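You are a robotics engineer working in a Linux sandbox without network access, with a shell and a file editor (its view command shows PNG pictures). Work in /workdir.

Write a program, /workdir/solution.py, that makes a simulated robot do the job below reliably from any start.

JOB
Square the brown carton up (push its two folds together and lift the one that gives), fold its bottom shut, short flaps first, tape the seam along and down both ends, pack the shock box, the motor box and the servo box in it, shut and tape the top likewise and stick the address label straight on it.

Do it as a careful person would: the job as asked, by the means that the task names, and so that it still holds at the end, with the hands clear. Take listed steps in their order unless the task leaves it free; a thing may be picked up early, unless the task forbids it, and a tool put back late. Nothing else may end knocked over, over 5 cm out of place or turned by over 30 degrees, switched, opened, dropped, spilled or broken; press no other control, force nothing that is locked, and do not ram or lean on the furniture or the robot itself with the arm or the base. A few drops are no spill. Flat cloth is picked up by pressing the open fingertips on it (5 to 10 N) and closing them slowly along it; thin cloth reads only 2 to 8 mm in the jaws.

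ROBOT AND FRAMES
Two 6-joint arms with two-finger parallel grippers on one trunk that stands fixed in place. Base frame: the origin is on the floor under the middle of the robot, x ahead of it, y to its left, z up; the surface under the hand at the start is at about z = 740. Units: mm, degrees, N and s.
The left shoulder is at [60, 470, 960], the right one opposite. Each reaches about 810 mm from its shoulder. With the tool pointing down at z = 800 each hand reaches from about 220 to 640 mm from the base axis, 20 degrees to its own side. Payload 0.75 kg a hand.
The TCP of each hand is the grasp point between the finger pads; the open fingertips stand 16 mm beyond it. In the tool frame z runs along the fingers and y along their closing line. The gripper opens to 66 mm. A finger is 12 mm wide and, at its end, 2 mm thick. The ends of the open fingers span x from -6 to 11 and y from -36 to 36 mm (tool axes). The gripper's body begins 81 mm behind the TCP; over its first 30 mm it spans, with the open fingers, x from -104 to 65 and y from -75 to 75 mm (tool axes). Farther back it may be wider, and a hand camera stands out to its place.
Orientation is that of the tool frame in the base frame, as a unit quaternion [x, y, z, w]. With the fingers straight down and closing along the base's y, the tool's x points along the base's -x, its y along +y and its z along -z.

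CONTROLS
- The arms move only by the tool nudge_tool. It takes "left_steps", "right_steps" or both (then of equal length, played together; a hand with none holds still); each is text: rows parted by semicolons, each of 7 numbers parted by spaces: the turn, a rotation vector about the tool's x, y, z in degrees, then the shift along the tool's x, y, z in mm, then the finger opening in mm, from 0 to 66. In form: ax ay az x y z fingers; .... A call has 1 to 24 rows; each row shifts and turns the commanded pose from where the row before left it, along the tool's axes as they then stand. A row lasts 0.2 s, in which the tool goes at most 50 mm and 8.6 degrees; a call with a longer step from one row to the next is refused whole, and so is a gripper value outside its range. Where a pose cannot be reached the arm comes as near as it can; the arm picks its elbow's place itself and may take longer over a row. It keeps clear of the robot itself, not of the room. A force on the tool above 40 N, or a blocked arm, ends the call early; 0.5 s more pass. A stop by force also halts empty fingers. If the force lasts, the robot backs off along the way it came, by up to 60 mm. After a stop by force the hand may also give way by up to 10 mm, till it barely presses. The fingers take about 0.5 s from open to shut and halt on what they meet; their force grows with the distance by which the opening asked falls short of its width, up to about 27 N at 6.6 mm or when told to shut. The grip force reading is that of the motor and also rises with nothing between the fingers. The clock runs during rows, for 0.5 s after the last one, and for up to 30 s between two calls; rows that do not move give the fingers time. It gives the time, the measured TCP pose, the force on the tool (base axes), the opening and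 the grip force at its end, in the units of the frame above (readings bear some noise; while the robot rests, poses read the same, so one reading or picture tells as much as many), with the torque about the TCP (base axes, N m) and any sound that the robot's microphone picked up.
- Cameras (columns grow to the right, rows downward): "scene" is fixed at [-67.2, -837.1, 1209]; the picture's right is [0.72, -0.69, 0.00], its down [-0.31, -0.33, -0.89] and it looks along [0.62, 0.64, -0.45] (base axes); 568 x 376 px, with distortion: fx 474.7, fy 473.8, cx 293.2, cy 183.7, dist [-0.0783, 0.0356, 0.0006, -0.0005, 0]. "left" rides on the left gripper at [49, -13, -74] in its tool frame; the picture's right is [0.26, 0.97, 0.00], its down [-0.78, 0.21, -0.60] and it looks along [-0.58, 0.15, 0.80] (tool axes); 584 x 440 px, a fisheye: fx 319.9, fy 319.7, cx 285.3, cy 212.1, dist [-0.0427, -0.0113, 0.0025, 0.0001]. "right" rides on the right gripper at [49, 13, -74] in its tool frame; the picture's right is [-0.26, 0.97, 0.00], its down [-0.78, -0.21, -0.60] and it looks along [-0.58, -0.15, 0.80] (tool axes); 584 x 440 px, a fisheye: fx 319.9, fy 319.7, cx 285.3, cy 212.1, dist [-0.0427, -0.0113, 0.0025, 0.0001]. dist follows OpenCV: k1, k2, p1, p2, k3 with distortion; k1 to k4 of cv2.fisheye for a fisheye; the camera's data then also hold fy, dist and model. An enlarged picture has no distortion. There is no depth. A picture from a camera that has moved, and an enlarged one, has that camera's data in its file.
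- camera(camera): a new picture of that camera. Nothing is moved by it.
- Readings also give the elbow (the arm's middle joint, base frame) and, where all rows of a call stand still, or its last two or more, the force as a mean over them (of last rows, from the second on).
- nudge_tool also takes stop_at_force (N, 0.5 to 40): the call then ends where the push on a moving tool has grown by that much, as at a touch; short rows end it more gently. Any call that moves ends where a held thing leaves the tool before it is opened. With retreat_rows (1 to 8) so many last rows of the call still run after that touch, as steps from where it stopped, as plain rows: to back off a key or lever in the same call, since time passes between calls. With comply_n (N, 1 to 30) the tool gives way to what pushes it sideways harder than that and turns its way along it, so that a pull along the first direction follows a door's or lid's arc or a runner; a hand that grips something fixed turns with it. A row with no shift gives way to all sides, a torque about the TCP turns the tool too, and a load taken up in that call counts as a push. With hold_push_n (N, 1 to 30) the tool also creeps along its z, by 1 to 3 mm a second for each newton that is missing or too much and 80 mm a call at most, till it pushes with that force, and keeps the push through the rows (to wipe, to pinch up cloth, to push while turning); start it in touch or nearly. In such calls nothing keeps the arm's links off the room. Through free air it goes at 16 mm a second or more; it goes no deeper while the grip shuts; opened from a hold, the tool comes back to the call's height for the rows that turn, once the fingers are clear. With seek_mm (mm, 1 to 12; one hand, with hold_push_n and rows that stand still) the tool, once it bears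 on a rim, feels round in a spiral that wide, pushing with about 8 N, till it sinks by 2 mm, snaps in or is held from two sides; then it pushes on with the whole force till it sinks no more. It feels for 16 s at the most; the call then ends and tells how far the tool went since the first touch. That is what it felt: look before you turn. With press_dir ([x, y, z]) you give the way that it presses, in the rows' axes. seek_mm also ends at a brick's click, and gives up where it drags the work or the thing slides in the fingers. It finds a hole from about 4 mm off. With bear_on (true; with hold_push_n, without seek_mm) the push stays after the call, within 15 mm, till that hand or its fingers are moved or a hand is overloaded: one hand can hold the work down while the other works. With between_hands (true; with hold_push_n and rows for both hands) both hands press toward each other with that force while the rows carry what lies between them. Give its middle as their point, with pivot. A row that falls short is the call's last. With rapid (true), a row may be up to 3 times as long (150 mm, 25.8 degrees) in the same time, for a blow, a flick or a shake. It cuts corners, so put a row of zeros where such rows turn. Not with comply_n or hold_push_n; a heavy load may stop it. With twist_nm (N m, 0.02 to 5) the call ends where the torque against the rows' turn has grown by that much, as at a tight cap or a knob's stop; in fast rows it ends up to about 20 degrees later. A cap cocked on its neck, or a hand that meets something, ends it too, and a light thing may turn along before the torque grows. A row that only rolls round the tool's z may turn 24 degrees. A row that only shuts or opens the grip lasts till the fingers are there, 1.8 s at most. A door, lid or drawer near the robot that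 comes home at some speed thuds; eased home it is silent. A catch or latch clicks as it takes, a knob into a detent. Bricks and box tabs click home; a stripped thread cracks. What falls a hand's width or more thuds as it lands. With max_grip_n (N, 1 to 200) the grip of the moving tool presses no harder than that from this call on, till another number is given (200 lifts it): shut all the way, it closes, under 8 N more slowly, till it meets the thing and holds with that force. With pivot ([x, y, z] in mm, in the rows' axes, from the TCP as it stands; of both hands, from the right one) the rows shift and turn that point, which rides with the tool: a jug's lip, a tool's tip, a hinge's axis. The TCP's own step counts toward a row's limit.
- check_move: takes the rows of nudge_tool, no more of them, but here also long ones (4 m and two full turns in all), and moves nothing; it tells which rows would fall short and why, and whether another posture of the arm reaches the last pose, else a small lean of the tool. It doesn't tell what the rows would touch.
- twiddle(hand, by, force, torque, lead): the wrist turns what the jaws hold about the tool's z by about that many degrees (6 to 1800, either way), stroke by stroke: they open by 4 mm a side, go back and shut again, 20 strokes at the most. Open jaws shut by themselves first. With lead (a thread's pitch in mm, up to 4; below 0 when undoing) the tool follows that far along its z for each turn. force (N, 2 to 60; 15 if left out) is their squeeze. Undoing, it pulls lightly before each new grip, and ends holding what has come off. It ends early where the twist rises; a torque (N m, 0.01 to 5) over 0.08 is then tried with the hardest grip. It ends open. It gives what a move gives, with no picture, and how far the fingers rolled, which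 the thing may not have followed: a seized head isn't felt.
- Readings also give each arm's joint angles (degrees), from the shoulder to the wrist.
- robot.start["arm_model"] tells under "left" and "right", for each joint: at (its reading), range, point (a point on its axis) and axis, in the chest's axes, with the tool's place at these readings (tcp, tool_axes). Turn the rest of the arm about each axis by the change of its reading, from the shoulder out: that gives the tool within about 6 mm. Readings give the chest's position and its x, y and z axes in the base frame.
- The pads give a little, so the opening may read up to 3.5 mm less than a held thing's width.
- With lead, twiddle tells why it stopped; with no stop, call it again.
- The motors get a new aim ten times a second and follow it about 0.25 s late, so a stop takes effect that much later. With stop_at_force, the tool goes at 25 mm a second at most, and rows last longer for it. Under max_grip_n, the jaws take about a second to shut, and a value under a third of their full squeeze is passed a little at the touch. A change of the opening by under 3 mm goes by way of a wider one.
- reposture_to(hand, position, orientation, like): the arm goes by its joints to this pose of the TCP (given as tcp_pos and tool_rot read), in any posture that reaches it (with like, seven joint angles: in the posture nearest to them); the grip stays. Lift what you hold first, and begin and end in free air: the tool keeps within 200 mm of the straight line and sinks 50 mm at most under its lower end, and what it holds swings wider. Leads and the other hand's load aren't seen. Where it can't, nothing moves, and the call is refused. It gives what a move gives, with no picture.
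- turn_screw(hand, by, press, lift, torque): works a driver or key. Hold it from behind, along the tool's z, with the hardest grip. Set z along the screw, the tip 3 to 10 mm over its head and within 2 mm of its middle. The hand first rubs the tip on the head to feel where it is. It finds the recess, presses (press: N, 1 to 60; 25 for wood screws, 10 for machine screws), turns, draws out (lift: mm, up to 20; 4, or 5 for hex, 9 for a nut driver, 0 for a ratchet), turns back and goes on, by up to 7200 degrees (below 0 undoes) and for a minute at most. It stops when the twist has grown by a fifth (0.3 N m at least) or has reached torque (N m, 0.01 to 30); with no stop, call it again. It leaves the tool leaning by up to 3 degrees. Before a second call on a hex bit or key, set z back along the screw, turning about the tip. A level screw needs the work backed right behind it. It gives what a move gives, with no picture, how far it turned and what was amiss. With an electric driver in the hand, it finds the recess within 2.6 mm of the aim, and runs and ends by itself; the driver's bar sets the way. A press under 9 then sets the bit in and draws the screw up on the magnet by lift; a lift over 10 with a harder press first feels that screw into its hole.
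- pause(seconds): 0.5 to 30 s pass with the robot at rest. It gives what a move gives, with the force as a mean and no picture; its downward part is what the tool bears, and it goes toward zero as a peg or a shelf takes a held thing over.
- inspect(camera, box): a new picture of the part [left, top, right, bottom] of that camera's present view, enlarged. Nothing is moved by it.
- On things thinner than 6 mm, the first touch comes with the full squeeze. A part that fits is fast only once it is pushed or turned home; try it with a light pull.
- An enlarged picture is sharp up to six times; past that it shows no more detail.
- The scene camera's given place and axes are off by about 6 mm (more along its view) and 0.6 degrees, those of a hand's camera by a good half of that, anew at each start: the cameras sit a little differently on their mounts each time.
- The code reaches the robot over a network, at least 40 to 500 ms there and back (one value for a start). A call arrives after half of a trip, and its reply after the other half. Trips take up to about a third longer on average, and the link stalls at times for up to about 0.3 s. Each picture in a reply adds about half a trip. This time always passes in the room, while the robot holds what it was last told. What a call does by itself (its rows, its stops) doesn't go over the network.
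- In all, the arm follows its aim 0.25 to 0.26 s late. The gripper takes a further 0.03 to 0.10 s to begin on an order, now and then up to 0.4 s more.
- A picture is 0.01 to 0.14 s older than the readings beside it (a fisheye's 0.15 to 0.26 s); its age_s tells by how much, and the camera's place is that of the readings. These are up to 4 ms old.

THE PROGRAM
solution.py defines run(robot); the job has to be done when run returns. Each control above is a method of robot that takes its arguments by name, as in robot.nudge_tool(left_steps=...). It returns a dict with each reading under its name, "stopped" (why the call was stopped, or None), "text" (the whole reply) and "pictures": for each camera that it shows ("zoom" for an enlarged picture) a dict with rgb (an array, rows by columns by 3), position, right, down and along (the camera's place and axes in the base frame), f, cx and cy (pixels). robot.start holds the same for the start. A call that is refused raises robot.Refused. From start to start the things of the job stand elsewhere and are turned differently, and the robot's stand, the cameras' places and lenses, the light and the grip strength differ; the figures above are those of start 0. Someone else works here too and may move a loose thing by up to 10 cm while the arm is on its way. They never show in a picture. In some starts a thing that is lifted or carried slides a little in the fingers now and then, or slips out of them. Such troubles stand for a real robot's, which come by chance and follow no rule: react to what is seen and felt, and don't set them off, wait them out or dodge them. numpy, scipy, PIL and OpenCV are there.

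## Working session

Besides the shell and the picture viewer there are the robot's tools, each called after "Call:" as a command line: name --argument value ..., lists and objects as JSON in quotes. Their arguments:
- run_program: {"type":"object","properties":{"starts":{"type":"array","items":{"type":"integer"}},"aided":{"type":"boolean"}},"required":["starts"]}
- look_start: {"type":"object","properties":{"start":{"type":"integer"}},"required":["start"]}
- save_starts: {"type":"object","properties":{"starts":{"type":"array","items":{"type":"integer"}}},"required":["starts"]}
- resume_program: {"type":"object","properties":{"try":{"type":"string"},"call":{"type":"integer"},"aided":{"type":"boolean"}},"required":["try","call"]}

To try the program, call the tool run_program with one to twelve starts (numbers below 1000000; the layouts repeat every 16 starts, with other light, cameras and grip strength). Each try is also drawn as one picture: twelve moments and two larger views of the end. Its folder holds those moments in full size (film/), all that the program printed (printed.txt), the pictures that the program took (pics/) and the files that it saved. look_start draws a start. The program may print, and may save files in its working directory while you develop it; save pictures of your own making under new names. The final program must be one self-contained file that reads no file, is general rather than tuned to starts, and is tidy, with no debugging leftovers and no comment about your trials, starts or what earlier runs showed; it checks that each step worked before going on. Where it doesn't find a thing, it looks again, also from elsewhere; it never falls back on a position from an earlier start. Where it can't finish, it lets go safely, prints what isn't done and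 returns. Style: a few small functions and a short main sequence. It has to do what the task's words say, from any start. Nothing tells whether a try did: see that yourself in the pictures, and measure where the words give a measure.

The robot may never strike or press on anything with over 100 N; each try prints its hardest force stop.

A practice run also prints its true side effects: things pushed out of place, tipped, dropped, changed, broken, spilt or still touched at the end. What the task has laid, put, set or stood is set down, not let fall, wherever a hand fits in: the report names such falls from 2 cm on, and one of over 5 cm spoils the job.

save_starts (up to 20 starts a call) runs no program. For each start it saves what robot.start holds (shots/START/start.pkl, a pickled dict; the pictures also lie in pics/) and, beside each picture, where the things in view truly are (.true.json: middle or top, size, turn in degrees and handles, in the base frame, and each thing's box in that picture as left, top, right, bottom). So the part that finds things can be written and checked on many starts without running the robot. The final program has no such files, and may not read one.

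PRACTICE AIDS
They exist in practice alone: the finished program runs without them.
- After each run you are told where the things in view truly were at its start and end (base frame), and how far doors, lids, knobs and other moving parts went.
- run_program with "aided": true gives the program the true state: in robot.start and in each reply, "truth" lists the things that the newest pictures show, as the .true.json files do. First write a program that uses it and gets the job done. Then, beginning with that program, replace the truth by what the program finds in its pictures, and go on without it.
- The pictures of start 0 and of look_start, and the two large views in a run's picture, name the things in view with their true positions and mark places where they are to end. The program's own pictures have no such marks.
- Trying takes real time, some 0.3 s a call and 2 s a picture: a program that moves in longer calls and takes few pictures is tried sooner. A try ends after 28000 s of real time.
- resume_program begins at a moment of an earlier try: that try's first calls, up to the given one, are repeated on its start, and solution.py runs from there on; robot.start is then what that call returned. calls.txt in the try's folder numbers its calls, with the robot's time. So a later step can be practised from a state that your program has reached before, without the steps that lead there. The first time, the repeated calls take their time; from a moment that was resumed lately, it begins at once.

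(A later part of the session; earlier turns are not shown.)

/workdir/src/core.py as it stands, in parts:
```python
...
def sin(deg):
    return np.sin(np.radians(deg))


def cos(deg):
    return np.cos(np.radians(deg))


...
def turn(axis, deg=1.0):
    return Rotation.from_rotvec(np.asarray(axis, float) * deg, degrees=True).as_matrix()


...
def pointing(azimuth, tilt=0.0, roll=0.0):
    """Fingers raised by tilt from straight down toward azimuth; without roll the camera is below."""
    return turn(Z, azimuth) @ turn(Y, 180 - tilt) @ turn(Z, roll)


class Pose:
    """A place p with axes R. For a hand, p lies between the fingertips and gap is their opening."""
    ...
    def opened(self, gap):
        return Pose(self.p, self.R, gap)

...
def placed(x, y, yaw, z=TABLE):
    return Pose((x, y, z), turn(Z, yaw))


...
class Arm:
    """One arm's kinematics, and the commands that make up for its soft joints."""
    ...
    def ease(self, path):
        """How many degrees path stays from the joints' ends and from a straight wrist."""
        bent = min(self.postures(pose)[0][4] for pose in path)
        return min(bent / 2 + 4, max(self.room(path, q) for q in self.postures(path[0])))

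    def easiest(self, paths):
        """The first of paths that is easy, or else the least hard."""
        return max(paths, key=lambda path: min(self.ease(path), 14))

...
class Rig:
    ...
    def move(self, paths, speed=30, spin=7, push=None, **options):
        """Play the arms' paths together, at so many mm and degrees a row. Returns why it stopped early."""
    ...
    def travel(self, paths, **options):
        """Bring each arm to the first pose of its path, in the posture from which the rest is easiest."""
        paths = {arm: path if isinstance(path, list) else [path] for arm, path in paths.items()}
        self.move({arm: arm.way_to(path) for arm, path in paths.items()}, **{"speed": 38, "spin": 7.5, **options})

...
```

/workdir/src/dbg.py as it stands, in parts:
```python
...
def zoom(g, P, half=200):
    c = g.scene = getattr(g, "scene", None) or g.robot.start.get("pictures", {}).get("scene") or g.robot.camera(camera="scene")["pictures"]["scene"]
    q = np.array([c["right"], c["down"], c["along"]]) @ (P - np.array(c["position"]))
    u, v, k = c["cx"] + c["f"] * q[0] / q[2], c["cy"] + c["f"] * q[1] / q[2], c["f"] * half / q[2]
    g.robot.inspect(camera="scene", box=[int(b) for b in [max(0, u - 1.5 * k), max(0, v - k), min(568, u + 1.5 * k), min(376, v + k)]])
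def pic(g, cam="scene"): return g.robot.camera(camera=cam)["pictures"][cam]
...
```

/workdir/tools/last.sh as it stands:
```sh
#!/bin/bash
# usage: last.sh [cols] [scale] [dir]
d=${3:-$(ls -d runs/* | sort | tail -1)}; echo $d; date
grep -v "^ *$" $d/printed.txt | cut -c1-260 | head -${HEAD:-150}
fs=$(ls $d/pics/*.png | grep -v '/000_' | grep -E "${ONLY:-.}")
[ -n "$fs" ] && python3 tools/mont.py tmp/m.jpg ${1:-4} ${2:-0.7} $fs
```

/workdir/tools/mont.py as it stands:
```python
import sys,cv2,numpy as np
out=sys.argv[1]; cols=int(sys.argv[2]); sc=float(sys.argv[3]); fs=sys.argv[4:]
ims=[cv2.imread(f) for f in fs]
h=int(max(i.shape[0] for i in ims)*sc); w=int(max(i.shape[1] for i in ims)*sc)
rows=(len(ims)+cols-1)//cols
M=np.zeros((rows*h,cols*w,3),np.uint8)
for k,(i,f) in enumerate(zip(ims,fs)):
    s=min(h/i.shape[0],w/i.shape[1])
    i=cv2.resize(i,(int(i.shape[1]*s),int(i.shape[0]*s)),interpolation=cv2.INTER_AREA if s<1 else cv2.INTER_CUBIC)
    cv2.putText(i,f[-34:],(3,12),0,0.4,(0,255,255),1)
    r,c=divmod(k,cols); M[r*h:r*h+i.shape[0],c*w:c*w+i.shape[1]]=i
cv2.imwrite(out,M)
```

```bash
cd /workdir && for f in 037 038 039 041 042; do echo "#### $f"; cat src/e1_$f.py; done
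```

```text
#### 037
ROLLER=np.array((234.5,-32.5,0))
def gun(W,u,z,lam,v=0):
    gx=-Z*cos(lam)-X*sin(lam); gy=-X*cos(lam)+Z*sin(lam)
    return W@Pose((u,v,z),np.column_stack([gx,gy,np.cross(gx,gy)]))@Pose(-ROLLER)
def gripof(gam): return Pose((42,0,-15.7),turn(Y,-gam))@Pose((3,0,-1.3),pointing(0,0,180),0)
def tellgun(g,B):
    pic(g)
    if "DRY" in globals(): return gripof(50)
    t=g.robot.truth["red tape gun"]; G=(g.right.pose@gripof(0).inverse()).inverse()
    h,c=G.at(t["handles"][0]),G.at(t["centre"]); d=c-h; gam=np.degrees(np.arctan2(-d[2],d[0])); tw=np.degrees(np.arcsin(d[1]/95.1))-10.7
    T=G.inverse()@Pose(h,turn(Y,gam)@turn(Z,tw))
    print(f"   gun gam {gam:.0f} twist {tw:.0f} roller in B",B.inverse().at(T.at(ROLLER)),[ {k:v for k,v in t.items() if k!='box'} for n,t in g.robot.truth.items() if 'tape' in n and 'gun' not in n])
    return gripof(gam)
def main(g):
    L,R=g.arms
    t=g.robot.truth["inside"]; B=placed(*t["top"][:2],t["yaw"]+180,919)
    grip=tellgun(g,B); R.point=grip.inverse().at(ROLLER)
    P=lambda *a:[gun(B,*p)@grip for p in a]
    g.move({R:P((-145,-45,-12))},push={R:Z*4})
    g.move({R:P((-135,-45,-12),(-112,-45,-12))},speed=5,push={R:Z*4}); g.move({R:P((-112,-45,-12))*2},push={R:B.R@(2,0,4)}); tellgun(g,B)
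    g.move({R:P((-112,-5,-12))},speed=5,push={R:B.R@(2,0,8)}); tellgun(g,B)
    g.move({R:P((-110,24,-14))},speed=5,push={R:B.R@(2,0,8)}); tellgun(g,B)
    g.move({R:P((-95,22,-18))},speed=4,push={R:B.R@(3,0,6)}); tellgun(g,B)
    g.move({R:P((-90,12,-20),(-75,12,-20))},speed=4,push={R:B.R@(3,0,-4)}); tellgun(g,B); pic(g,"left")
    g.move({R:P((10,12,-20))},speed=6,push={R:B.R@(3,0,-4)}); tellgun(g,B); pic(g,"left"); zoom(g,B.p)
#### 038
ROLLER=np.array((234.5,-32.5,0))
def gun(W,u,z,lam,v=0):
    gx=-Z*cos(lam)-X*sin(lam); gy=-X*cos(lam)+Z*sin(lam)
    return W@Pose((u,v,z),np.column_stack([gx,gy,np.cross(gx,gy)]))@Pose(-ROLLER)
def gripof(gam): return Pose((42,0,-15.7),turn(Y,-gam))@Pose((3,0,-1.3),pointing(0,0,180),0)
def tellgun(g,B):
    pic(g)
    if "DRY" in globals(): return gripof(50)
    t=g.robot.truth["red tape gun"]; G=(g.right.pose@gripof(0).inverse()).inverse()
    h,c=G.at(t["handles"][0]),G.at(t["centre"]); d=c-h; gam=np.degrees(np.arctan2(-d[2],d[0])); tw=np.degrees(np.arcsin(d[1]/95.1))-10.7
    T=G.inverse()@Pose(h,turn(Y,gam)@turn(Z,tw))
    print(f"   gun gam {gam:.0f} twist {tw:.0f} roller in B",B.inverse().at(T.at(ROLLER)),[ {k:v for k,v in t.items() if k!='box'} for n,t in g.robot.truth.items() if 'tape' in n and 'gun' not in n])
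    return gripof(gam)
def main(g):
    L,R=g.arms
    t=g.robot.truth["inside"]; B=placed(*t["top"][:2],t["yaw"]+180,919)
    grip=tellgun(g,B); R.point=grip.inverse().at(ROLLER)
    P=lambda *a:[gun(B,*p)@grip for p in a]
    g.move({L:L.goal+B.R@(10,0,25)},speed=10)
    H=B@Pose((70,60,0),axes((-cos(33)*cos(35),-sin(33),-cos(33)*sin(35)),Z),0)
    g.travel({L:[H+Z*30,H]}); g.move({L:H},speed=8,push={L:-Z*10})
    g.move({R:P((60,12,-5),(95,12,10))},speed=6,push={R:B.R@(0,0,-3)}); tellgun(g,B)
    g.move({R:P((110,16,20),(128,10,28),(130,-10,35))},speed=4,push={R:B.R@(0,0,3)}); tellgun(g,B); zoom(g,B.p)
    g.move({R:P((116,-15,38),(116,-50,42))},speed=4,push={R:B.R@(-2,0,3)}); tellgun(g,B); zoom(g,B.p)
    for lam in (32,22,12):
        u=105+12.5*-sin(lam)+24.5*cos(lam)
        g.move({R:P((u,-50,lam))},speed=6,spin=3,push={R:B.R@(-3,0,3)}); tellgun(g,B); zoom(g,B.at((105,0,-30)),100)
    g.move({R:P((u,-62,12))},speed=4,spin=3,push={R:B.R@(-3,0,3)}); tellgun(g,B)
    g.move({R:P((u+35,-55,12))},speed=6,push={R:Z*4}); tellgun(g,B); zoom(g,B.at((105,0,-30)),100)
#### 039
ROLLER=np.array((234.5,-32.5,0))
def gun(W,u,z,lam,v=0):
    gx=-Z*cos(lam)-X*sin(lam); gy=-X*cos(lam)+Z*sin(lam)
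    return W@Pose((u,v,z),np.column_stack([gx,gy,np.cross(gx,gy)]))@Pose(-ROLLER)
def gripof(gam): return Pose((42,0,-15.7),turn(Y,-gam))@Pose((3,0,-1.3),pointing(0,0,180),0)
def tellgun(g,B):
    pic(g)
    if "DRY" in globals(): return gripof(50)
    t=g.robot.truth["red tape gun"]; G=(g.right.pose@gripof(0).inverse()).inverse()
    h,c=G.at(t["handles"][0]),G.at(t["centre"]); d=c-h; gam=np.degrees(np.arctan2(-d[2],d[0])); tw=np.degrees(np.arcsin(d[1]/95.1))-10.7
    T=G.inverse()@Pose(h,turn(Y,gam)@turn(Z,tw))
    print(f"   gun gam {gam:.0f} twist {tw:.0f} roller in B",B.inverse().at(T.at(ROLLER)),[ {k:v for k,v in t.items() if k!='box'} for n,t in g.robot.truth.items() if 'tape' in n and 'gun' not in n])
    return gripof(gam)
def main(g):
    L,R=g.arms
    t=g.robot.truth["inside"]; B=placed(*t["top"][:2],t["yaw"]+180,919)
    grip=tellgun(g,B); R.point=grip.inverse().at(ROLLER)
    P=lambda *a:[gun(B,*p)@grip for p in a]
    g.move({R:P((170,40,12),(0,50,0),(-160,50,-10))},speed=20,push={R:Z*4})
    G=placed(340,-477,-4,769)@gripof(0)@Pose(R=turn(Z,6),gap=0)
    g.travel({R:[G+Z*230,G]},speed=25,spin=6,push={R:Z*4}); tellgun(g,B)
    g.move({R:[G+Z*170]},speed=20,push={R:Z*4}); g.move({R:[G+Z*10,G]},speed=10); pic(g,"right"); g.grip(R,55); g.move({R:G.opened(55)+Z*200}); pic(g,"right"); R.point=np.zeros(3)
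    g.move({L:L.goal+B.R@(10,0,35)},speed=10)
    g.travel({L:B@Pose((170,0,20),pointing(180,75,180),66)}); pic(g,"left"); zoom(g,B.at((105,0,-10)),60)
    g.move({L:B@Pose((20,0,90),pointing(180,65,180),66)}); pic(g,"left")
    g.travel({R:B@Pose((-170,0,40),pointing(0,60,180),66)}); pic(g,"right"); g.robot.inspect(camera="right",box=[150,40,410,300])
#### 041
def end_of(g,arm): return placed(0,0,180*(arm is g.left),0)@Pose((-107,0,0))
def roll_over(g,start,end,low,high):
    L,R=g.arms
    carry=[start.toward(end,a/90)@Pose(Z*(low*cos(a)+high*sin(a)+lift),turn(X,a)) for a,lift in ((0,0),(0,14),(15,16),(30,16),(45,16),(60,16),(75,16),(90,16),(90,0))]
    paths={arm:arm.easiest([[c@Pose(R=turn(X,-lead))@end_of(g,arm)@Pose((-4,0,0),pointing(0,tilt,roll),20) for c in carry] for tilt in ((47,) if arm is R else (35,45,55,28,62))]) for arm,lead,roll in ((L,56,0),(R,48,180))}
    for a in paths: print(a.name,"ease",a.ease(paths[a]))
    back=lambda k,d,z=0:{arm:p[k]+(p[k].p-carry[k].p)*d/110+Z*z for arm,p in paths.items()}
    g.travel({arm:[p]+paths[arm] for arm,p in back(0,50,30).items()})
    g.move(back(0,15),speed=15); g.move(back(0,0),speed=5)
    squeeze=lambda k:{arm:unit(carry[k].p-p[k].p)*9 for arm,p in paths.items()}
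    g.move({a:[p[0]]*4 for a,p in paths.items()},push=squeeze(0)); zoom(g,carry[0].p)
    for k in (1,3,5,7):
        g.move({a:p[k:k+2] for a,p in paths.items()},speed=8,spin=4,push=squeeze(k)); zoom(g,carry[0].p)
    g.move({a:[p[-1]]*3 for a,p in paths.items()}); g.move(back(-1,50,20),speed=15); zoom(g,carry[0].p)
def main(g):
    L,R=g.arms
    t=g.robot.truth["inside"]; B=placed(*t["top"][:2],t["yaw"]+180); W=placed(390,-175,118)
    roll_over(g,B,W,112,77)
    roll_over(g,W,W,77,67); pic(g,"left"); pic(g,"right")
#### 042
def end_of(g,B,arm): return B@placed(0,0,180*(arm is g.left),0)@Pose((-105,0,0))
def hook(angle,r,gap,tilt,roll):
    return Pose((r*sin(angle),0,r*cos(angle)),pointing(0,tilt,roll))@Pose((0,-np.sign(roll)*gap/2,0),gap=gap)
def fork(angle,depth,gap,tilt,roll,lag=0,r=52):
    return Pose((0,75,3),turn(X,angle))@Pose((depth,0,r),turn(X,lag))@Pose((0,gap/2*(lag>0),0),pointing(0,tilt,roll),gap)
def both(g,B,make,options):
    paths={arm:arm.easiest([[end_of(g,B,arm)@p for p in make(*o)] for o in options]) for arm in g.arms}
    print("ease",[round(a.ease(paths[a])) for a in paths]); return paths
def part(paths,a,b=None): return {arm:p[a:b] for arm,p in paths.items()}
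def main(g):
    L,R=g.arms
    B=placed(397,-175.5,116,841)
    g.move({a:Pose(a.goal.p+Z*110,turn(B.R@X,-35)@a.goal.R) for a in g.arms})
    P=both(g,B,lambda t,ro:[hook(22,65,66,t,ro)+Z*85]+[hook(*a,t,ro) for a in ((22,65,66),(0,58,66),(-25,55,50),(-50,54,30),(-75,53,30),(-100,52,30),(-50,54,30),(-25,110,30))],[(t,ro) for t in (45,38,55) for ro in (90,-90)])
    g.travel(P); pic(g,"left"); pic(g,"right"); g.move(part(P,1,2),speed=12); zoom(g,B.p)
    g.move(part(P,2,5),speed=8); zoom(g,B.p); g.move(part(P,5,7),speed=8,push={L:-Z*4,R:-Z*4}); g.robot.pause(seconds=7); zoom(g,B.p); g.move(part(P,7),speed=12); zoom(g,B.p)
    P=both(g,B,lambda t,ro:[fork(0,30,50,t,ro,r=115),fork(0,30,50,t,ro)]+[fork(0,30,w,t,ro) for w in (35,20,10,0,0)]+[fork(a,30,w,t,ro,lag) for a,w,lag in ((-25,0,0),(-50,0,0),(-60,20,12),(-80,34,40),(-100,34,65),(-55,34,15))]+[fork(-45,20,34,t,ro,10,r=115)],[(t,ro) for t in (50,42,58) for ro in (180,)])
    g.travel(P); pic(g,"left"); pic(g,"right"); g.move(part(P,1,7),speed=12); zoom(g,B.p)
    g.move(part(P,7,9),speed=8,spin=5); zoom(g,B.p); g.move(part(P,9,12),speed=6,push={L:-Z*4,R:-Z*4}); g.robot.pause(seconds=7); zoom(g,B.p); g.move(part(P,12),speed=12); zoom(g,B.p)
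```

```bash
cd /workdir && tools/last.sh 5 0.55 | cut -c1-260
```

```text
runs/043_start6
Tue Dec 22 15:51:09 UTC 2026
266   T: label[585 154 815]y-96.0t0 carton[ 512 -225  792]y-70.0t90 bbf=90 btf=-63 bw=93 fbf=90 ftf=-59 in[ 441 -251  748] rbf=92 rtf=-55 rw=87 motor[344 120 767]y-77.0t0 gun[ 441 -473  769]y-11.0t0 servo[319 233 762]y-77.0t0 shock[409 196 758]y-77.0t0 board[3
269   T: feeder[611 151 777]y-96.0t0
40.9
273   T: lbf=90 ltf=-60 lw=87 shock[332   3 836]y-61.0t1
279   T: shock[336   0 755]y-60.0t3
283   T: shock[ 467 -312  919]y-160.0t4
284 main r [466 -311 766] e[4.2 -1.9 0.7] r[0 0 0] F[1 2 3] g40.4
285   T: carton[ 515 -229  792]y-70.0t90 in[ 443 -255  748] rtf=-62 shock[ 469 -310  771]y-160.0t4
287 main r [466 -312 764] e[3.4 -2.4 -1.1] r[0 0 0] F[2 2 2] g49.4
288   T: carton[ 520 -237  792]y-71.0t90 in[ 447 -262  748] rbf=90 rtf=-61 shock[ 470 -312  759]y-159.0t0
41.7
297   T: motor[334   2 843]y-60.0t1
302   T: motor[336   0 761]y-58.0t0
306   T: motor[ 457 -274  922]y-161.0t2
307 main r [456 -272 794] e[5.8 -1.8 11.4] r[0 -1 0] F[-7 -2 23] g41.8
308   T: carton[ 522 -237  792]y-71.0t90 motor[ 459 -272  790]y-162.0t3 shock[ 472 -311  759]y-160.0t1
309 main r [457 -271 795] e[6.8 -0.2 11.9] r[0 -1 0] F[1 1 0] g50.7
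310   T: in[ 449 -261  748] motor[ 457 -262  765]y-154.0t90 shock[ 474 -319  759]y-161.0t0
45.6
319   T: servo[334   3 839]y-61.0t1
324   T: servo[336   1 756]y-60.0t0
328   T: servo[ 440 -217  919]y-162.0t2
329 main r [436 -216 774] e[3. -2.4 1.3] r[0 0 0] F[0 1 5] g45.1
330   T: servo[ 439 -215  773]y-161.0t1
331 main r [435 -216 774] e[2.6 -2.3 0.9] r[0 0 0] F[-2 -1 0] g54.0
332   T: carton[ 519 -237  792]y-73.0t90 in[ 446 -260  748] motor[ 458 -269  765]y-160.0t90 servo[ 437 -215  763]y-162.0t0 shock[ 472 -318  759]y-161.0t0
```

View /workdir/tmp/m.jpg

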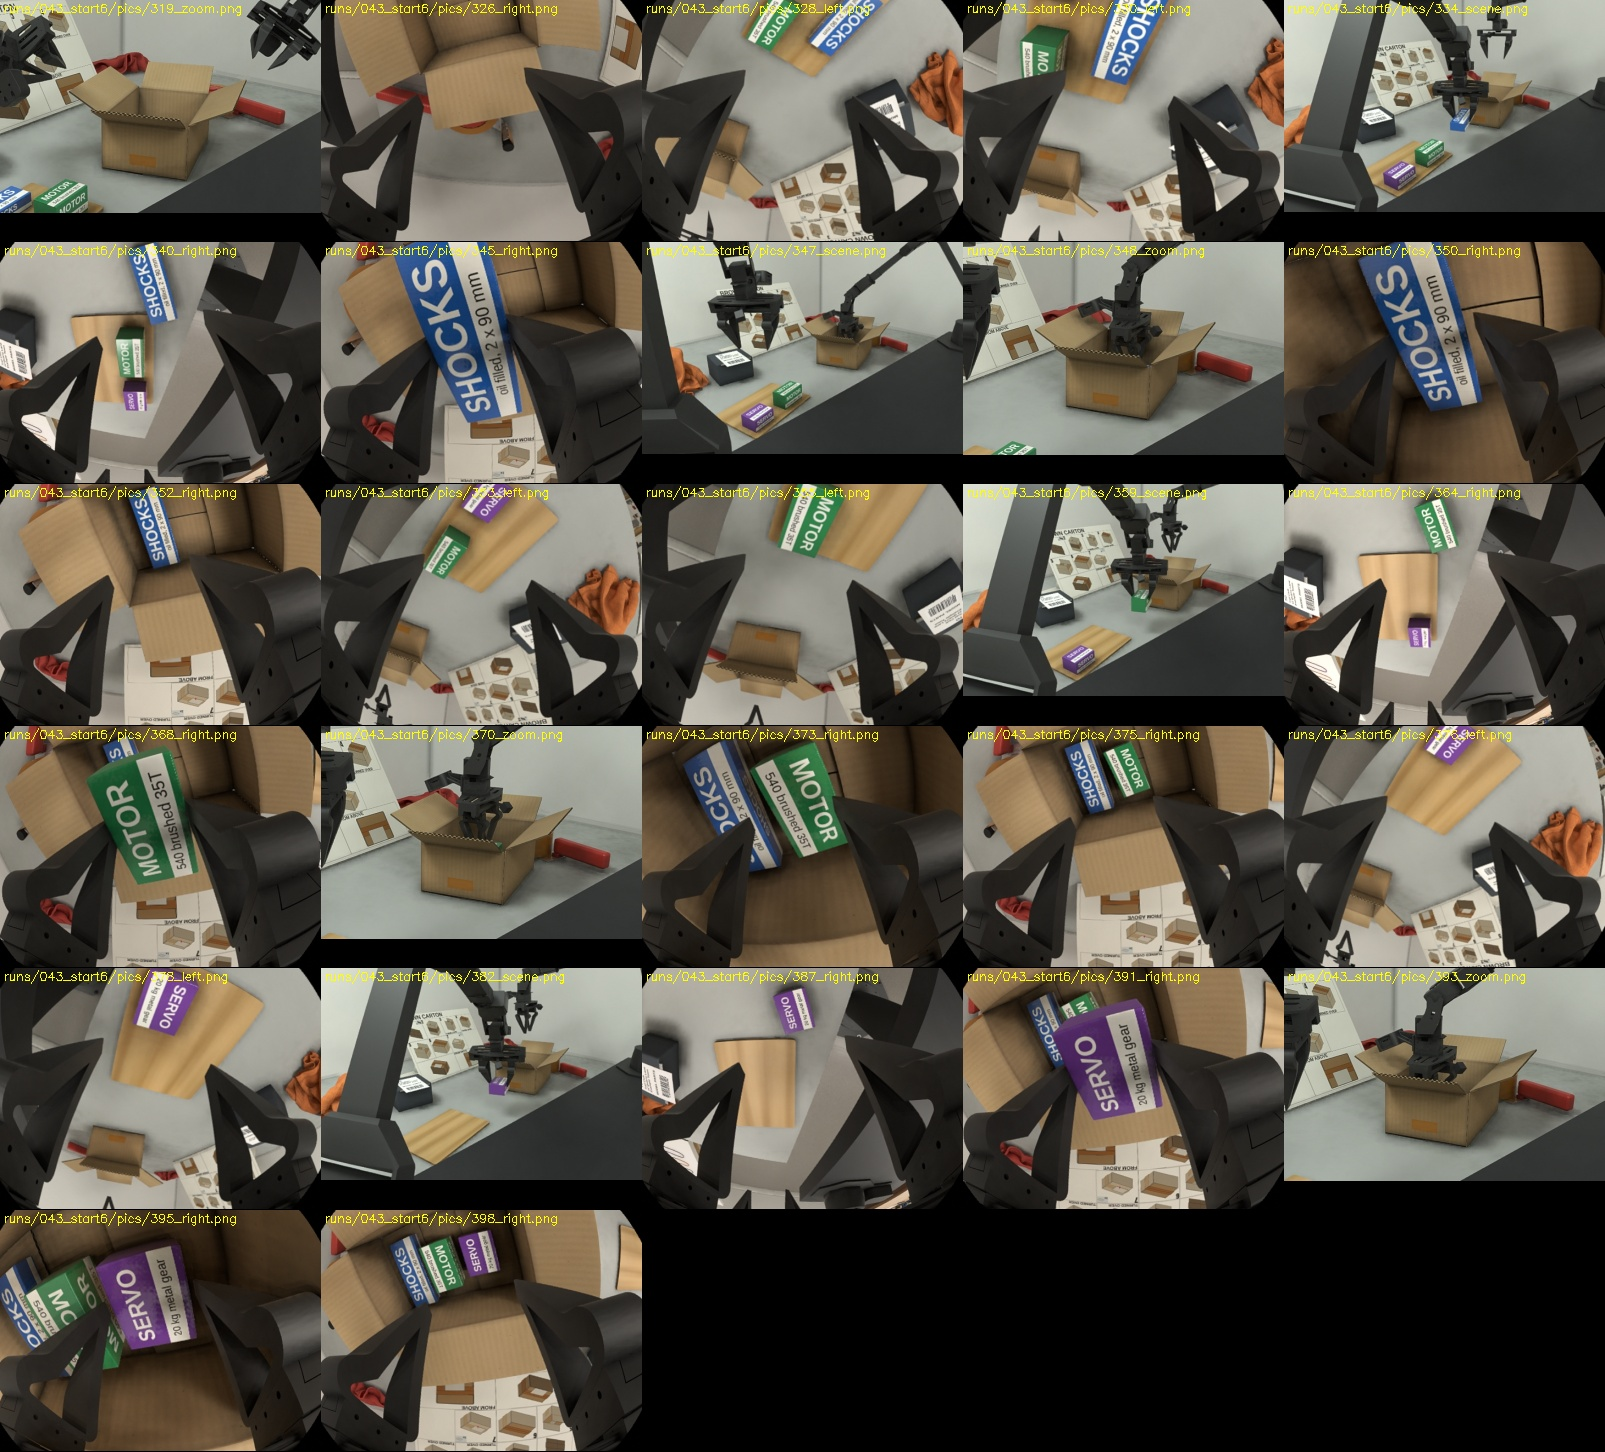

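```bash
cd /workdir && cp src/e1.py src/e1_043.py && cat > src/e1.py <<'EOF'
def end_of(g,B,arm): return B@placed(0,0,180*(arm is g.left),0)@Pose((-104,0,0))
def on_short(angle,r,R,gap=0,y=0): return Pose((r*sin(angle)-4*cos(angle),y,r*cos(angle)+4*sin(angle)),R,gap)
def fork(angle,depth,gap,tilt,r=50):
    return Pose((0,75,3.5),turn(X,angle))@Pose((depth,0,r),pointing(0,tilt,180),gap)
def both(g,B,make,options):
    paths={arm:arm.easiest([[end_of(g,B,arm)@p for p in make(*o)] for o in options]) for arm in g.arms}
    print("ease",[(round(a.ease(paths[a])),round(max(map(a.stretch,paths[a])))) for a in paths]); return paths
def part(paths,a,b=None): return {arm:p[a:b] for arm,p in paths.items()}
def carton(g):
    pic(g,"right"); t=g.robot.truth["inside"]; return placed(*t["top"][:2],t["yaw"]+180,841)
def main(g):
    L,R=g.arms; g.robot.quiet=True
    B=carton(g)
    P=both(g,B,lambda t:[on_short(-75,105,pointing(0,t,180),40)+Z*70]+[on_short(a,r,pointing(0,t,180),40) for a,r in ((-75,100),(-75,60),(-45,58),(-15,56),(15,55),(45,55),(70,55),(85,55),(55,55),(10,90))],[(55,),(48,),(62,)])
    g.travel(P); g.move(part(P,1,3),speed=12); zoom(g,B.p); g.move(part(P,3,5),speed=10); zoom(g,B.p); g.move(part(P,5,9),speed=10); g.robot.pause(seconds=3); zoom(g,B.p); g.move(part(P,9),speed=15); zoom(g,B.p)
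    g.move({L:L.goal+B.R@(70,0,0)})
    B=carton(g); E=end_of(g,B,R); F=end_of(g,B,L)
    tip=lambda E,a,r,t: Pose((E@on_short(a,r,E.R)).p-B.R@Y*12,B.R@turn(X,-10)@pointing(0,t,90),0)
    g.travel({R:[tip(E,20,110,40),tip(E,90,50,40)]})
    g.move({R:[tip(E,*p) for p in ((25,60,40),(60,56,40),(90,52,40),(110,50,30),(130,48,15),(152,45,0))]},speed=8,push={R:-Z*5-B.R@X*5}); g.robot.pause(seconds=8); zoom(g,B.p); pic(g,"right")
    g.move({R:[tip(E,110,50,10),tip(E,70,60,10),tip(E,70,60,10)+Z*55,tip(F,20,85,30)]},speed=15)
    g.move({R:[tip(F,*p) for p in ((25,60,30),(60,56,30),(90,52,30),(110,50,30),(130,48,30),(146,45,25))]},speed=8,push={R:-Z*5+B.R@X*5}); g.robot.pause(seconds=8); zoom(g,B.p); pic(g,"right")
    g.move({R:[tip(F,110,50,30),tip(F,70,60,30),tip(F,30,110,30)]},speed=15); zoom(g,B.p)
    B=carton(g)
    P=both(g,B,lambda t:[fork(-60,-35,66,t)+Z*60,fork(-60,-30,66,t),fork(-60,30,66,t)]+[fork(-60,30,w,t) for w in (50,35,20,10,0,0)]+[fork(a,30,0,t) for a in (-40,-20,0,20,40,60,76)],[(t,) for t in (70,62,55,78)])
    g.travel(P); g.move(part(P,1,2)); pic(g,"left"); pic(g,"right"); g.move(part(P,2,9),speed=15); zoom(g,B.p); g.robot.quiet=False
    g.move(part(P,9,12),speed=8,spin=5); zoom(g,B.p); g.move(part(P,12),speed=8,spin=5); g.robot.pause(seconds=7); zoom(g,B.p)
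    F=end_of(g,B,L)
    g.move({L:[P[L][-2],P[L][-3],P[L][-3].opened(24),P[L][-3].opened(24),P[L][-3].opened(24)+B.R@X*58]},speed=12,spin=5)
    B=carton(g); F=end_of(g,B,L)
    hold=lambda x,y,z,w: F@Pose((x,y,z+3.5),pointing(0,58,180),w)
    g.move({L:[hold(-25,16,80,66),hold(55,16,75,66)]}); pic(g,"left")
    g.move({L:[hold(55,16,45,66),hold(55,0,24,66)]},speed=6,push={L:-Z*4}); pic(g,"left"); zoom(g,B.p)
    g.move({R:[P[R][-2].opened(14)]*3+[P[R][-2].opened(14)+B.R@X*-60]},speed=10,spin=5)
    g.move({L:hold(55,0,8,50)},speed=6,push={L:-Z*16}); pic(g,"left"); pic(g,"right"); zoom(g,B.p)
EOF
python3 tools/mk.py e1.py runs/043_start6:332; tail -3 runs/043_start6/calls.txt | cut -c1-150
```

```text
call 335 right/finger/motor box=9 l[  51   23   98  -67   -8 -100] r[-18  40  68  44 105  54]
call 369 left/LIMIT=[ 42.  78.  25.  96.  42. 136.] left/STRETCH=606 l[ 42  78  25  96  42 136] r[-19  35 121  65  94 -40]
call 371 left/STRETCH=606 left/LIMIT=[ 46.  68.  35.  94.  32. 107.] l[ 49  61  49 108  24  65] r[-12  35 106  59  98  33]
call 373 right/rail/red tape gun=-9 left/LIMIT=[ 58.  64.  59. 174.  32. -71.] l[ 58  64  59 174  32 -71] r[ -7  55  81  61 112 113]
call 378 left/JUMP=[54. 41. 74. 91. 13. 70.] left/STRETCH=606 l[ 56  55  43  33  28 141]
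call 380 left/STRETCH=605 left/LIMIT=[ 57.  69.  22.  25.  35. 150.] l[ 58  66  30  28  29 147]
call 383 right/rail/red tape gun=2 r[-14  54  76  56 116 100]
call 384 left/LIMIT=[ 58.  71.  32.  29.  29. 145.] l[ 58  71  32  29  29 145]
ease [(3, 590), (21, 532)]
ease [(-18, 614), (15, 496)]
332 626.4 s camera
333 629.0 s nudge_tool
334 629.3 s camera
```

```bash
cd /workdir && cat > tmp/easemap.py <<'EOF'
import sys; sys.path[:0]=['src']
from core import *
L,R=Arm("left",-1),Arm("right",1)
def end_of(B,arm): return B@placed(0,0,180*(arm is L),0)@Pose((-104,0,0))
def fork(s,angle,depth,tilt,az=0,r=50): return Pose((0,75*s,3.5),turn(X,angle*s))@Pose((depth,0,r),pointing(az,tilt,180),0)
for yaw in (105,115,125):
  for x in (360,390):
    for y in (-180,-230,-280):
        B=placed(x,y,yaw,841); o=[]
        for s in (1,-1):
            for arm in (L,R):
                e=[(round(arm.ease([end_of(B,arm)@p for p in [fork(s,-60,-25,t)]+[fork(s,a,30,t) for a in (-60,-20,20,50,76)]+[fork(s,40,-25,t)]])),t) for t in (55,62,70,78)]
                o.append(max(e))
        print(yaw,x,y,'Lfar/Rnear',o[:2],'Lnear/Rfar',o[2:])
EOF
python3 tmp/easemap.py
```

```text
105 360 -180 Lfar/Rnear [(5, 55), (26, 78)] Lnear/Rfar [(10, 55), (10, 78)]
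105 360 -230 Lfar/Rnear [(-15, 78), (25, 78)] Lnear/Rfar [(-51, 78), (10, 78)]
105 360 -280 Lfar/Rnear [(-18, 62), (21, 78)] Lnear/Rfar [(-53, 78), (8, 78)]
105 390 -180 Lfar/Rnear [(0, 55), (23, 78)] Lnear/Rfar [(9, 55), (3, 78)]
105 390 -230 Lfar/Rnear [(-11, 78), (23, 78)] Lnear/Rfar [(-56, 78), (3, 78)]
105 390 -280 Lfar/Rnear [(-15, 78), (19, 78)] Lnear/Rfar [(-59, 78), (1, 78)]
115 360 -180 Lfar/Rnear [(9, 55), (21, 78)] Lnear/Rfar [(9, 55), (-3, 78)]
115 360 -230 Lfar/Rnear [(-37, 78), (18, 78)] Lnear/Rfar [(-30, 78), (-2, 78)]
115 360 -280 Lfar/Rnear [(-44, 78), (14, 78)] Lnear/Rfar [(-29, 78), (-3, 78)]
115 390 -180 Lfar/Rnear [(8, 55), (18, 78)] Lnear/Rfar [(10, 55), (-18, 78)]
115 390 -230 Lfar/Rnear [(-34, 78), (15, 78)] Lnear/Rfar [(-35, 78), (-18, 78)]
115 390 -280 Lfar/Rnear [(-41, 78), (11, 78)] Lnear/Rfar [(-35, 78), (-18, 78)]
125 360 -180 Lfar/Rnear [(10, 55), (13, 78)] Lnear/Rfar [(6, 55), (-18, 78)]
125 360 -230 Lfar/Rnear [(-58, 78), (10, 78)] Lnear/Rfar [(-7, 78), (-18, 78)]
125 360 -280 Lfar/Rnear [(-1, 62), (6, 78)] Lnear/Rfar [(-18, 78), (-18, 78)]
125 390 -180 Lfar/Rnear [(11, 55), (10, 78)] Lnear/Rfar [(5, 55), (-18, 78)]
125 390 -230 Lfar/Rnear [(-55, 78), (6, 78)] Lnear/Rfar [(-12, 78), (-18, 78)]
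125 390 -280 Lfar/Rnear [(-61, 55), (2, 78)] Lnear/Rfar [(-18, 78), (-18, 78)]
```

View /workdir/tmp/top.jpg

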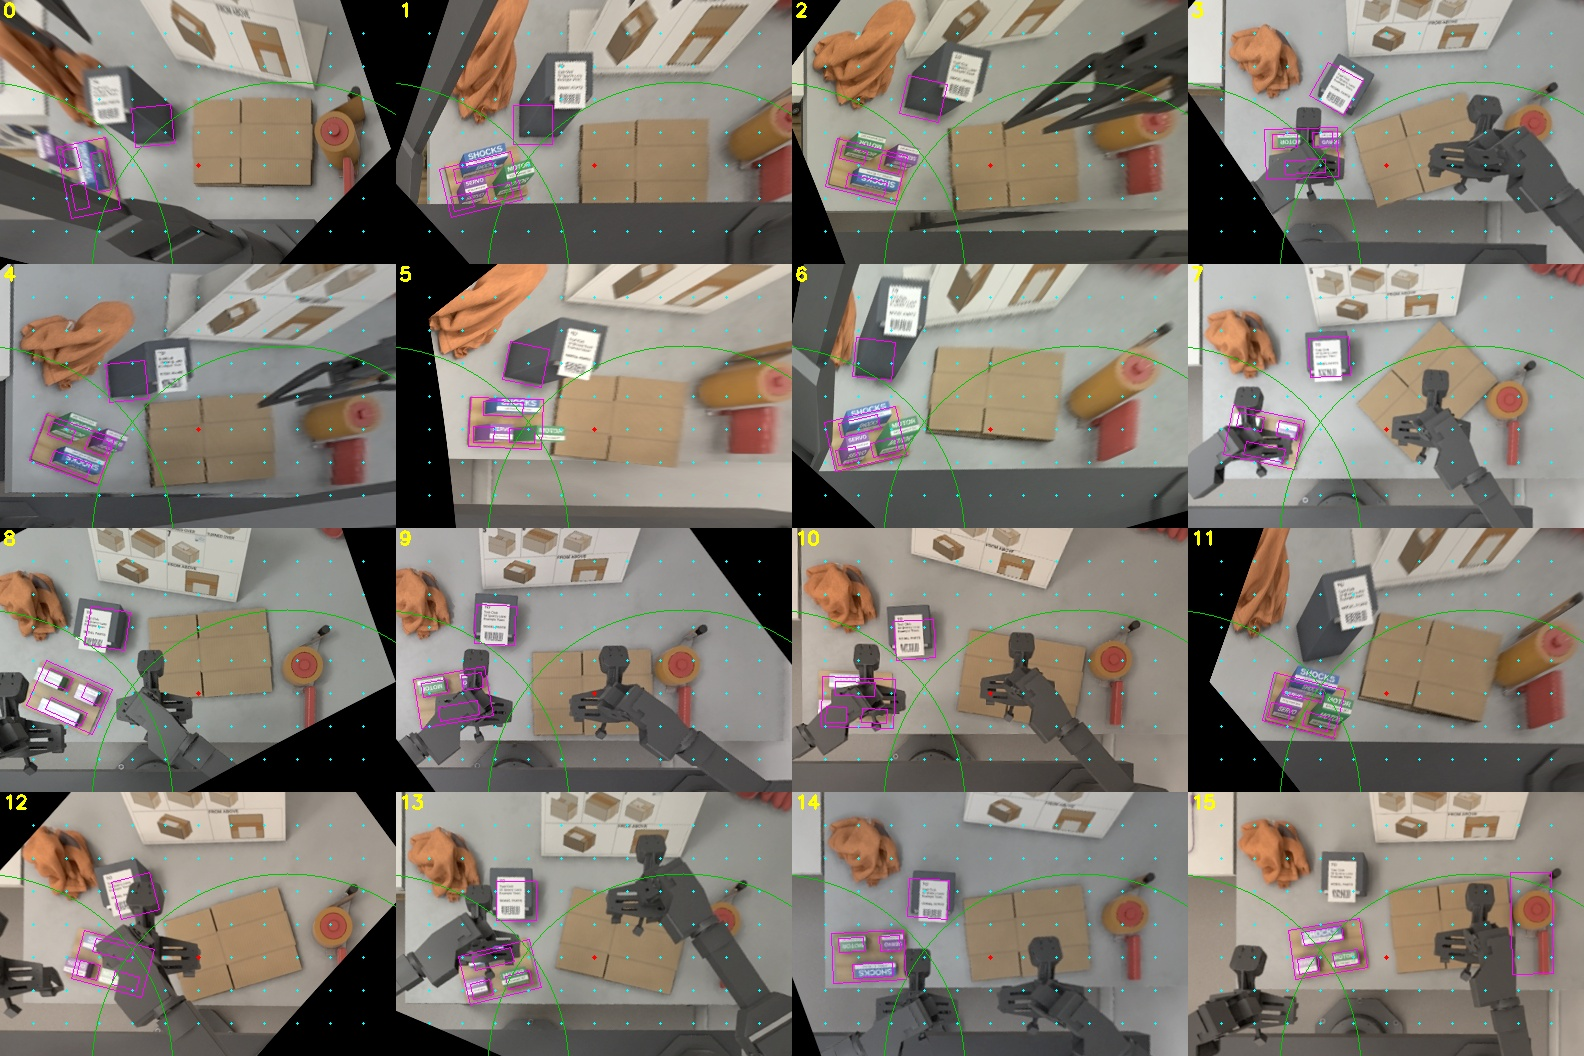

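```bash
cd /workdir && cat > tmp/easemap.py <<'EOF'
import sys; sys.path[:0]=['src']
from core import *
L,R=Arm("left",-1),Arm("right",1)
def end_of(B,arm): return B@placed(0,0,180*(arm is L),0)@Pose((-104,0,0))
def fork(s,angle,depth,tilt,ro,r=50): return Pose((0,75*s,3.5),turn(X,angle*s))@Pose((depth,0,r),pointing(0,tilt,ro),0)
for z,a0 in ((841,-60),(911,0)):
 for yaw in (105,115,122):
  for x in (380,):
    for y in (-180,-240,-300):
        B=placed(x,y,yaw,z); o=[]
        for s in (1,-1):
            for arm in (L,R):
                e=[(round(arm.ease([end_of(B,arm)@p for p in [fork(s,a0,-25,t,ro)]+[fork(s,a,30,t,ro) for a in np.linspace(a0,76,6)]+[fork(s,40,-25,t,ro)]])),t,ro) for t in (48,55,62,70,78,88) for ro in (0,180)]
                o.append(max(e))
        print(z,yaw,x,y,'Lfar/Rnear',o[:2],'Lnear/Rfar',o[2:])
EOF
python3 tmp/easemap.py; grep -n "def hand_points" -A22 src/lib0.py
```

```text
841 105 380 -180 Lfar/Rnear [(14, 88, 0), (25, 88, 180)] Lnear/Rfar [(20, 88, 0), (9, 88, 180)]
841 105 380 -240 Lfar/Rnear [(7, 88, 0), (23, 78, 180)] Lnear/Rfar [(13, 88, 0), (9, 88, 180)]
841 105 380 -300 Lfar/Rnear [(-5, 88, 180), (18, 78, 180)] Lnear/Rfar [(4, 88, 0), (6, 88, 180)]
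841 115 380 -180 Lfar/Rnear [(21, 78, 0), (19, 88, 180)] Lnear/Rfar [(21, 78, 0), (-2, 88, 180)]
841 115 380 -240 Lfar/Rnear [(14, 88, 0), (15, 88, 180)] Lnear/Rfar [(13, 88, 0), (-2, 88, 180)]
841 115 380 -300 Lfar/Rnear [(5, 88, 0), (10, 78, 180)] Lnear/Rfar [(1, 88, 0), (-5, 88, 180)]
841 122 380 -180 Lfar/Rnear [(20, 88, 0), (14, 88, 180)] Lnear/Rfar [(18, 88, 0), (-18, 88, 180)]
841 122 380 -240 Lfar/Rnear [(14, 88, 0), (10, 78, 180)] Lnear/Rfar [(8, 88, 0), (-18, 88, 180)]
841 122 380 -300 Lfar/Rnear [(4, 88, 0), (4, 88, 180)] Lnear/Rfar [(-9, 88, 180), (-18, 88, 180)]
911 105 380 -180 Lfar/Rnear [(26, 88, 0), (23, 88, 180)] Lnear/Rfar [(25, 88, 0), (35, 62, 180)]
911 105 380 -240 Lfar/Rnear [(21, 88, 0), (18, 78, 180)] Lnear/Rfar [(21, 88, 0), (35, 48, 180)]
911 105 380 -300 Lfar/Rnear [(12, 88, 0), (12, 78, 180)] Lnear/Rfar [(13, 88, 0), (30, 48, 180)]
911 115 380 -180 Lfar/Rnear [(24, 88, 0), (16, 88, 180)] Lnear/Rfar [(24, 88, 0), (31, 48, 180)]
911 115 380 -240 Lfar/Rnear [(20, 88, 0), (10, 88, 180)] Lnear/Rfar [(20, 88, 0), (27, 48, 180)]
911 115 380 -300 Lfar/Rnear [(14, 88, 0), (4, 88, 180)] Lnear/Rfar [(13, 88, 0), (22, 48, 180)]
911 122 380 -180 Lfar/Rnear [(25, 88, 0), (10, 88, 180)] Lnear/Rfar [(25, 88, 0), (24, 48, 180)]
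911 122 380 -240 Lfar/Rnear [(21, 88, 0), (5, 88, 180)] Lnear/Rfar [(21, 88, 0), (20, 48, 180)]
911 122 380 -300 Lfar/Rnear [(13, 88, 0), (-1, 88, 180)] Lnear/Rfar [(11, 88, 180), (16, 48, 180)]
49:def hand_points(h, p, R, g):
50-    parts = dict(BODY)
51-    f = []
52-    for d in np.linspace(0, 88, 10):
53-        k = min(d, 65) / 65
54-        for x in (-3 - 27 * k, 3, 9 + 23 * k):
55-            for y in (g / 2 + 5 * k, g / 2 + 2 + 24 * k): f += [[x, y, 16 - d], [x, -y, 16 - d]]
56-    parts["finger"] = np.array(f)
57-    parts = {k: v @ R.T + p for k, v in parts.items()}
58-    q = ik(h, p, R)
59-    if q is not None:
60-        _, _, e, w = fk(h, q)
61-        parts["forearm"] = grid([-25, -25, 0], [25, 25, 300], 25) @ aim(w - e, x=-Z + 1e-3 * X).T + e
62-    return parts
63-def box_dist(P, c, R, size):
64-    d = abs((P - c) @ R) - np.array(size) / 2
65-    return (np.linalg.norm(np.maximum(d, 0), axis=1) + np.minimum(d.max(1), 0)).min()
66-
67-class Rig:
68-    def __init__(s, robot):
69-        s.robot = robot; s.r = robot.start; s.log = []; s.truth = {}
70-        if "left_tcp_pos" not in s.r: s.r = robot.pause(seconds=0.5)
71-        s.cmd = {h: s.pose(h) for h in (L, R_)}
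```

```bash
cd /workdir && for r in 028 029 030; do echo "#### $r"; sed -n '/^def main/,/^STATE/p' runs/${r}_start6/solution.py | grep -v ^STATE | cut -c1-220; grep "T:" runs/${r}_start6/printed.txt | cut -c1-170 | head -12; done; sed -n '/^BODY/,/^def hand_points/p' src/lib0.py
```

```text
#### 028
def main(g):
    L,R=g.arms
    B=placed(413,-210,95,912)
    def tip(s,phi,r=55,out=0):
        return B@placed(0,0,90+90*s,0)@Pose((-104-out+r*sin(phi)-4*cos(phi),0,r*cos(phi)+4*sin(phi)),pointing(0,45 if s>0 else 20),66)
    both=lambda *a:{L:[tip(1,*x) for x in a],R:[tip(-1,*x) for x in a]}
    g.travel({R:tip(-1,0,55,45)+Z*50}); g.travel({L:tip(1,0,55,45)+Z*50})
    g.move(both((0,55,45))); pic(g)
    g.move(both((0,),(15,),(30,)),speed=8); pic(g)
    g.move(both((45,),(60,)),speed=8); pic(g)
    g.move(both((75,),(90,)),speed=8); zoom(g,B.p)
    g.move(both((60,),(20,)),speed=20); flaps(g)
    g.move(both((60,),(90,)),speed=10); g.robot.pause(seconds=20); flaps(g)
    g.move(both((60,),(20,)),speed=20); flaps(g); g.robot.pause(seconds=10); flaps(g)
    g.move(both((60,),(90,),(112,)),speed=10); g.move({R:[tip(-1,125),tip(-1,138)]},speed=5); flaps(g)
    g.move(both((100,),(60,),(20,)),speed=20); flaps(g); g.robot.pause(seconds=10); zoom(g,B.p); pic(g,"right"); pic(g,"left")

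48   T: label[585 154 815]y-96.0t0 carton[ 337 -201  866]y-76.0t90 bbf=-18 btf=2 bw=111 fbf=1 lbf=0 ltf=-1 lw=69 rbf=0 rtf=0 rw=69 motor[344 120 767]y-77.0t0 gun[ 435 -46
50   T: carton[ 383 -215  866]y-48.0t90 bw=128 fbf=-2 ftf=1 in[ 440 -164  911] lbf=6 lw=52 rbf=7 rw=52
52   T: carton[ 379 -214  866]y-39.0t90 bw=147 fbf=-4 ftf=-1 in[ 427 -154  911] lw=33 rbf=13 rw=33
54   T: carton[ 377 -210  866]y-35.0t90 bbf=-20 btf=-1 bw=157 fbf=-3 ftf=-2 in[ 420 -147  911] lbf=2 lw=23 rbf=21 rw=23
57   T: carton[ 365 -249  900]y-43.0t109 bw=128 fbf=-7 ftf=0 in[ 425 -186  918] lbf=1 lw=52 rbf=12 rw=52
60   T: carton[ 362 -199  870]y-34.0t97 bbf=-24 btf=4 bw=166 fbf=-2 in[ 408 -132  905] lw=14 rbf=18 rw=14
62   T: carton[ 368 -243  906]y-47.0t112 bbf=-23 bw=125 fbf=-8 in[ 432 -182  918] lw=55 rbf=8 rtf=-1 rw=55
64   T: carton[ 370 -243  907]y-48.0t113 bw=124 in[ 434 -183  918] lw=56 rw=56
67   T: carton[ 340 -298  848]y-11.0t144 bbf=-25 btf=3 bw=164 fbf=-4 in[ 356 -218  812] ltf=0 lw=16 rbf=5 rw=16
69   T: carton[ 351 -332  916]y-13.0t148 btf=2 bw=121 fbf=-2 in[ 379 -261  872] lw=59 rw=59
71   T: carton[ 352 -333  919]y-13.0t148 bw=119 in[ 381 -262  874] lw=61 rw=61
#### 029
def main(g):
    L,R=g.arms
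    B=placed(412,-236,103,913)
    def finger(s,x,y,z,roll=0,gap=66,outer=False,t=65):
        # frame of the hand's own end: x inward from the end wall, y inward from the straddled long wall
        E=B@placed(0,0,90+90*s,0)
        return E@Pose((-104+x,73-y,z),pointing(0,t,180+roll))@Pose((0,(gap/2+1)*(1 if outer else -1),0),gap=gap)
    short=lambda s,phi,r: finger(s,r*sin(phi)-4*cos(phi),38,r*cos(phi)+6*sin(phi))
    g.move({R:B@Pose((-13,-73,25),axes(-Z,-X))},speed=5,spin=3); pic(g)
    g.travel({L:[finger(1,-50,38,62),short(1,90,50)]}); pic(g); pic(g,"left")
    g.move({L:[short(1,0,62),short(1,15,62)]},speed=8); pic(g,"left"); flaps(g)
    g.move({L:[short(1,30,62),short(1,45,60)]},speed=8); pic(g,"left"); flaps(g)
    g.move({L:[short(1,60,56),short(1,75,52),short(1,92,50)]},speed=8); pic(g,"left"); flaps(g)
    g.move({L:[short(1,60,56),short(1,20,62)]},speed=15); flaps(g)
    g.move({L:[short(1,60,56),short(1,92,50)]},speed=15); g.robot.pause(seconds=25); flaps(g)
    g.move({L:[short(1,60,56),short(1,20,62)]},speed=15); flaps(g)
    g.move({L:[short(1,60,56),short(1,92,50),finger(1,42,38,-12,t=50)]},speed=15); flaps(g); zoom(g,B.p)
    g.move({L:[short(1,92,50),short(1,60,56),short(1,20,62)]},speed=15); flaps(g)

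41   T: label[585 154 815]y-96.0t0 carton[ 330 -203  866]y-77.0t90 bbf=-1 btf=0 bw=111 fbf=1 in[ 405 -185  911] lbf=0 lw=69 rbf=0 rtf=0 rw=69 motor[344 120 767]y-77.0t0 s
44   T: ltf=-1
47   T: carton[ 333 -231  866]y-78.0t90 bw=102 fbf=0 in[ 408 -215  911] lbf=10 lw=78 rw=78
50   T: carton[ 336 -261  866]y-78.0t90 bw=91 ftf=1 lbf=29 lw=89 rw=89
53   T: bbf=0 in[ 411 -245  911] lbf=74
54   T: lbf=75
56   T: lbf=38
59   T: bw=90 lbf=79 lw=90 rw=90
61   T: bw=91 lbf=46 lw=89 rw=89
63   T: carton[ 335 -261  866]y-78.0t90 bw=90 lbf=99 lw=90 rw=90
66   T: lbf=54
#### 030
def main(g):
    L,R=g.arms
    B=placed(411,-245,102,913)
    def finger(s,x,y,z,roll=0,gap=66,outer=False,t=65):
        # frame of the hand's own end: x inward from the end wall, y inward from the straddled long wall
        E=B@placed(0,0,90+90*s,0)
        return E@Pose((-104+x,73-y,z),pointing(0,t,180+roll))@Pose((0,(gap/2+1)*(1 if outer else -1),0),gap=gap)
    short=lambda s,phi,r: finger(s,r*sin(phi)-4*cos(phi),38,r*cos(phi)+6*sin(phi))
    g.move({L:[short(1,90,52)]*3},speed=4,push={L:-Z*9}); flaps(g)
    g.move({L:[finger(1,52,1+w/2,6,gap=w) for w in (50,35,20,10,0,0,0)]},speed=4,push={L:-Z*9}); pic(g,"left"); flaps(g)
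    g.grip(R,24); g.move({R:R.goal+Z*75})
    g.travel({R:[finger(-1,-50,38,110),short(-1,90,50),finger(-1,52,38,6,50)]}); g.move({R:finger(-1,-40,38,62)}); pic(g,"right"); flaps(g)
    g.move({R:[short(-1,*a) for a in ((0,62),(15,62),(30,62),(45,60),(60,56),(75,53),(90,52))]},speed=8,push={R:-Z*7}); pic(g,"right"); flaps(g)
    g.move({R:[finger(-1,52,38,6,25),finger(-1,52,45,6,50)]},speed=8,push={R:-Z*7}); pic(g,"right"); flaps(g)
    g.move({R:[finger(-1,52,85,6,50)]},speed=8,push={R:-Z*7}); pic(g,"right"); flaps(g)
    g.move({R:[finger(-1,52,105,6,30,60),finger(-1,52,54,10,0,50,True)]},speed=8,push={R:-Z*10}); pic(g,"right"); flaps(g); zoom(g,B.p)
    g.move({R:[finger(-1,52,54,10,-20,50,True),finger(-1,52,54,10,-20,0,True)]},speed=8,push={R:-Z*10}); flaps(g)
    g.move({R:[finger(-1,52,40,45,-20,0,True),finger(-1,52,10,70,-20,0,True)]},speed=8); flaps(g); g.robot.pause(seconds=5); flaps(g); zoom(g,B.p)

57   T: label[585 154 815]y-96.0t0 carton[ 336 -261  866]y-78.0t90 bbf=0 btf=0 bw=91 fbf=0 ftf=1 in[ 411 -245  911] lbf=97 ltf=-1 lw=89 rbf=0 rw=89 motor[344 120 767]y-77
59   T: carton[ 335 -262  866]y-79.0t90 bbf=-1 btf=1 bw=88 in[ 410 -248  911] lw=92 rw=92
66   T: carton[ 335 -262  867]y-79.0t90 bbf=-5 in[ 411 -248  911] rtf=0
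69   T: carton[ 333 -250  866]y-79.0t90 bbf=-6 bw=93 in[ 408 -236  911] lbf=96 lw=87 rbf=87 rw=87
70   T: rbf=89
72   T: fbf=11 rbf=87
75   T: carton[ 359 -244  866]y-76.0t91 btf=18 fbf=15 in[ 435 -225  909]
78   T: carton[ 366 -248  866]y-74.0t91 btf=19 bw=92 fbf=64 in[ 440 -226  909] ltf=0 lw=88 rw=88
79   T: btf=18 fbf=66
82   T: carton[ 354 -253  866]y-74.0t90 btf=11 bw=93 fbf=48 in[ 428 -232  910] lw=87 rbf=84 rw=87
84   T: carton[ 357 -262  874]y-73.0t93 btf=5 bw=91 fbf=-17 ftf=2 in[ 432 -238  915] lw=89 rbf=49 rw=89
86   T: carton[ 356 -262  874]y-73.0t93 btf=4 in[ 432 -239  915]
BODY = {"rail": grid([-32, -75, -96], [20, 75, -72]), "cam": grid([20, -24, -90], [65, 24, -66]),
        "housing": grid([-104, -22, -132], [-62, 22, -92]), "neck": grid([-62, -15, -130], [-30, 15, -110]),
        "motor": grid([-32, -24, -150], [20, 24, -96]), "wrist": grid([-28, -28, -225], [28, 28, -150])}
def hand_points(h, p, R, g):
```

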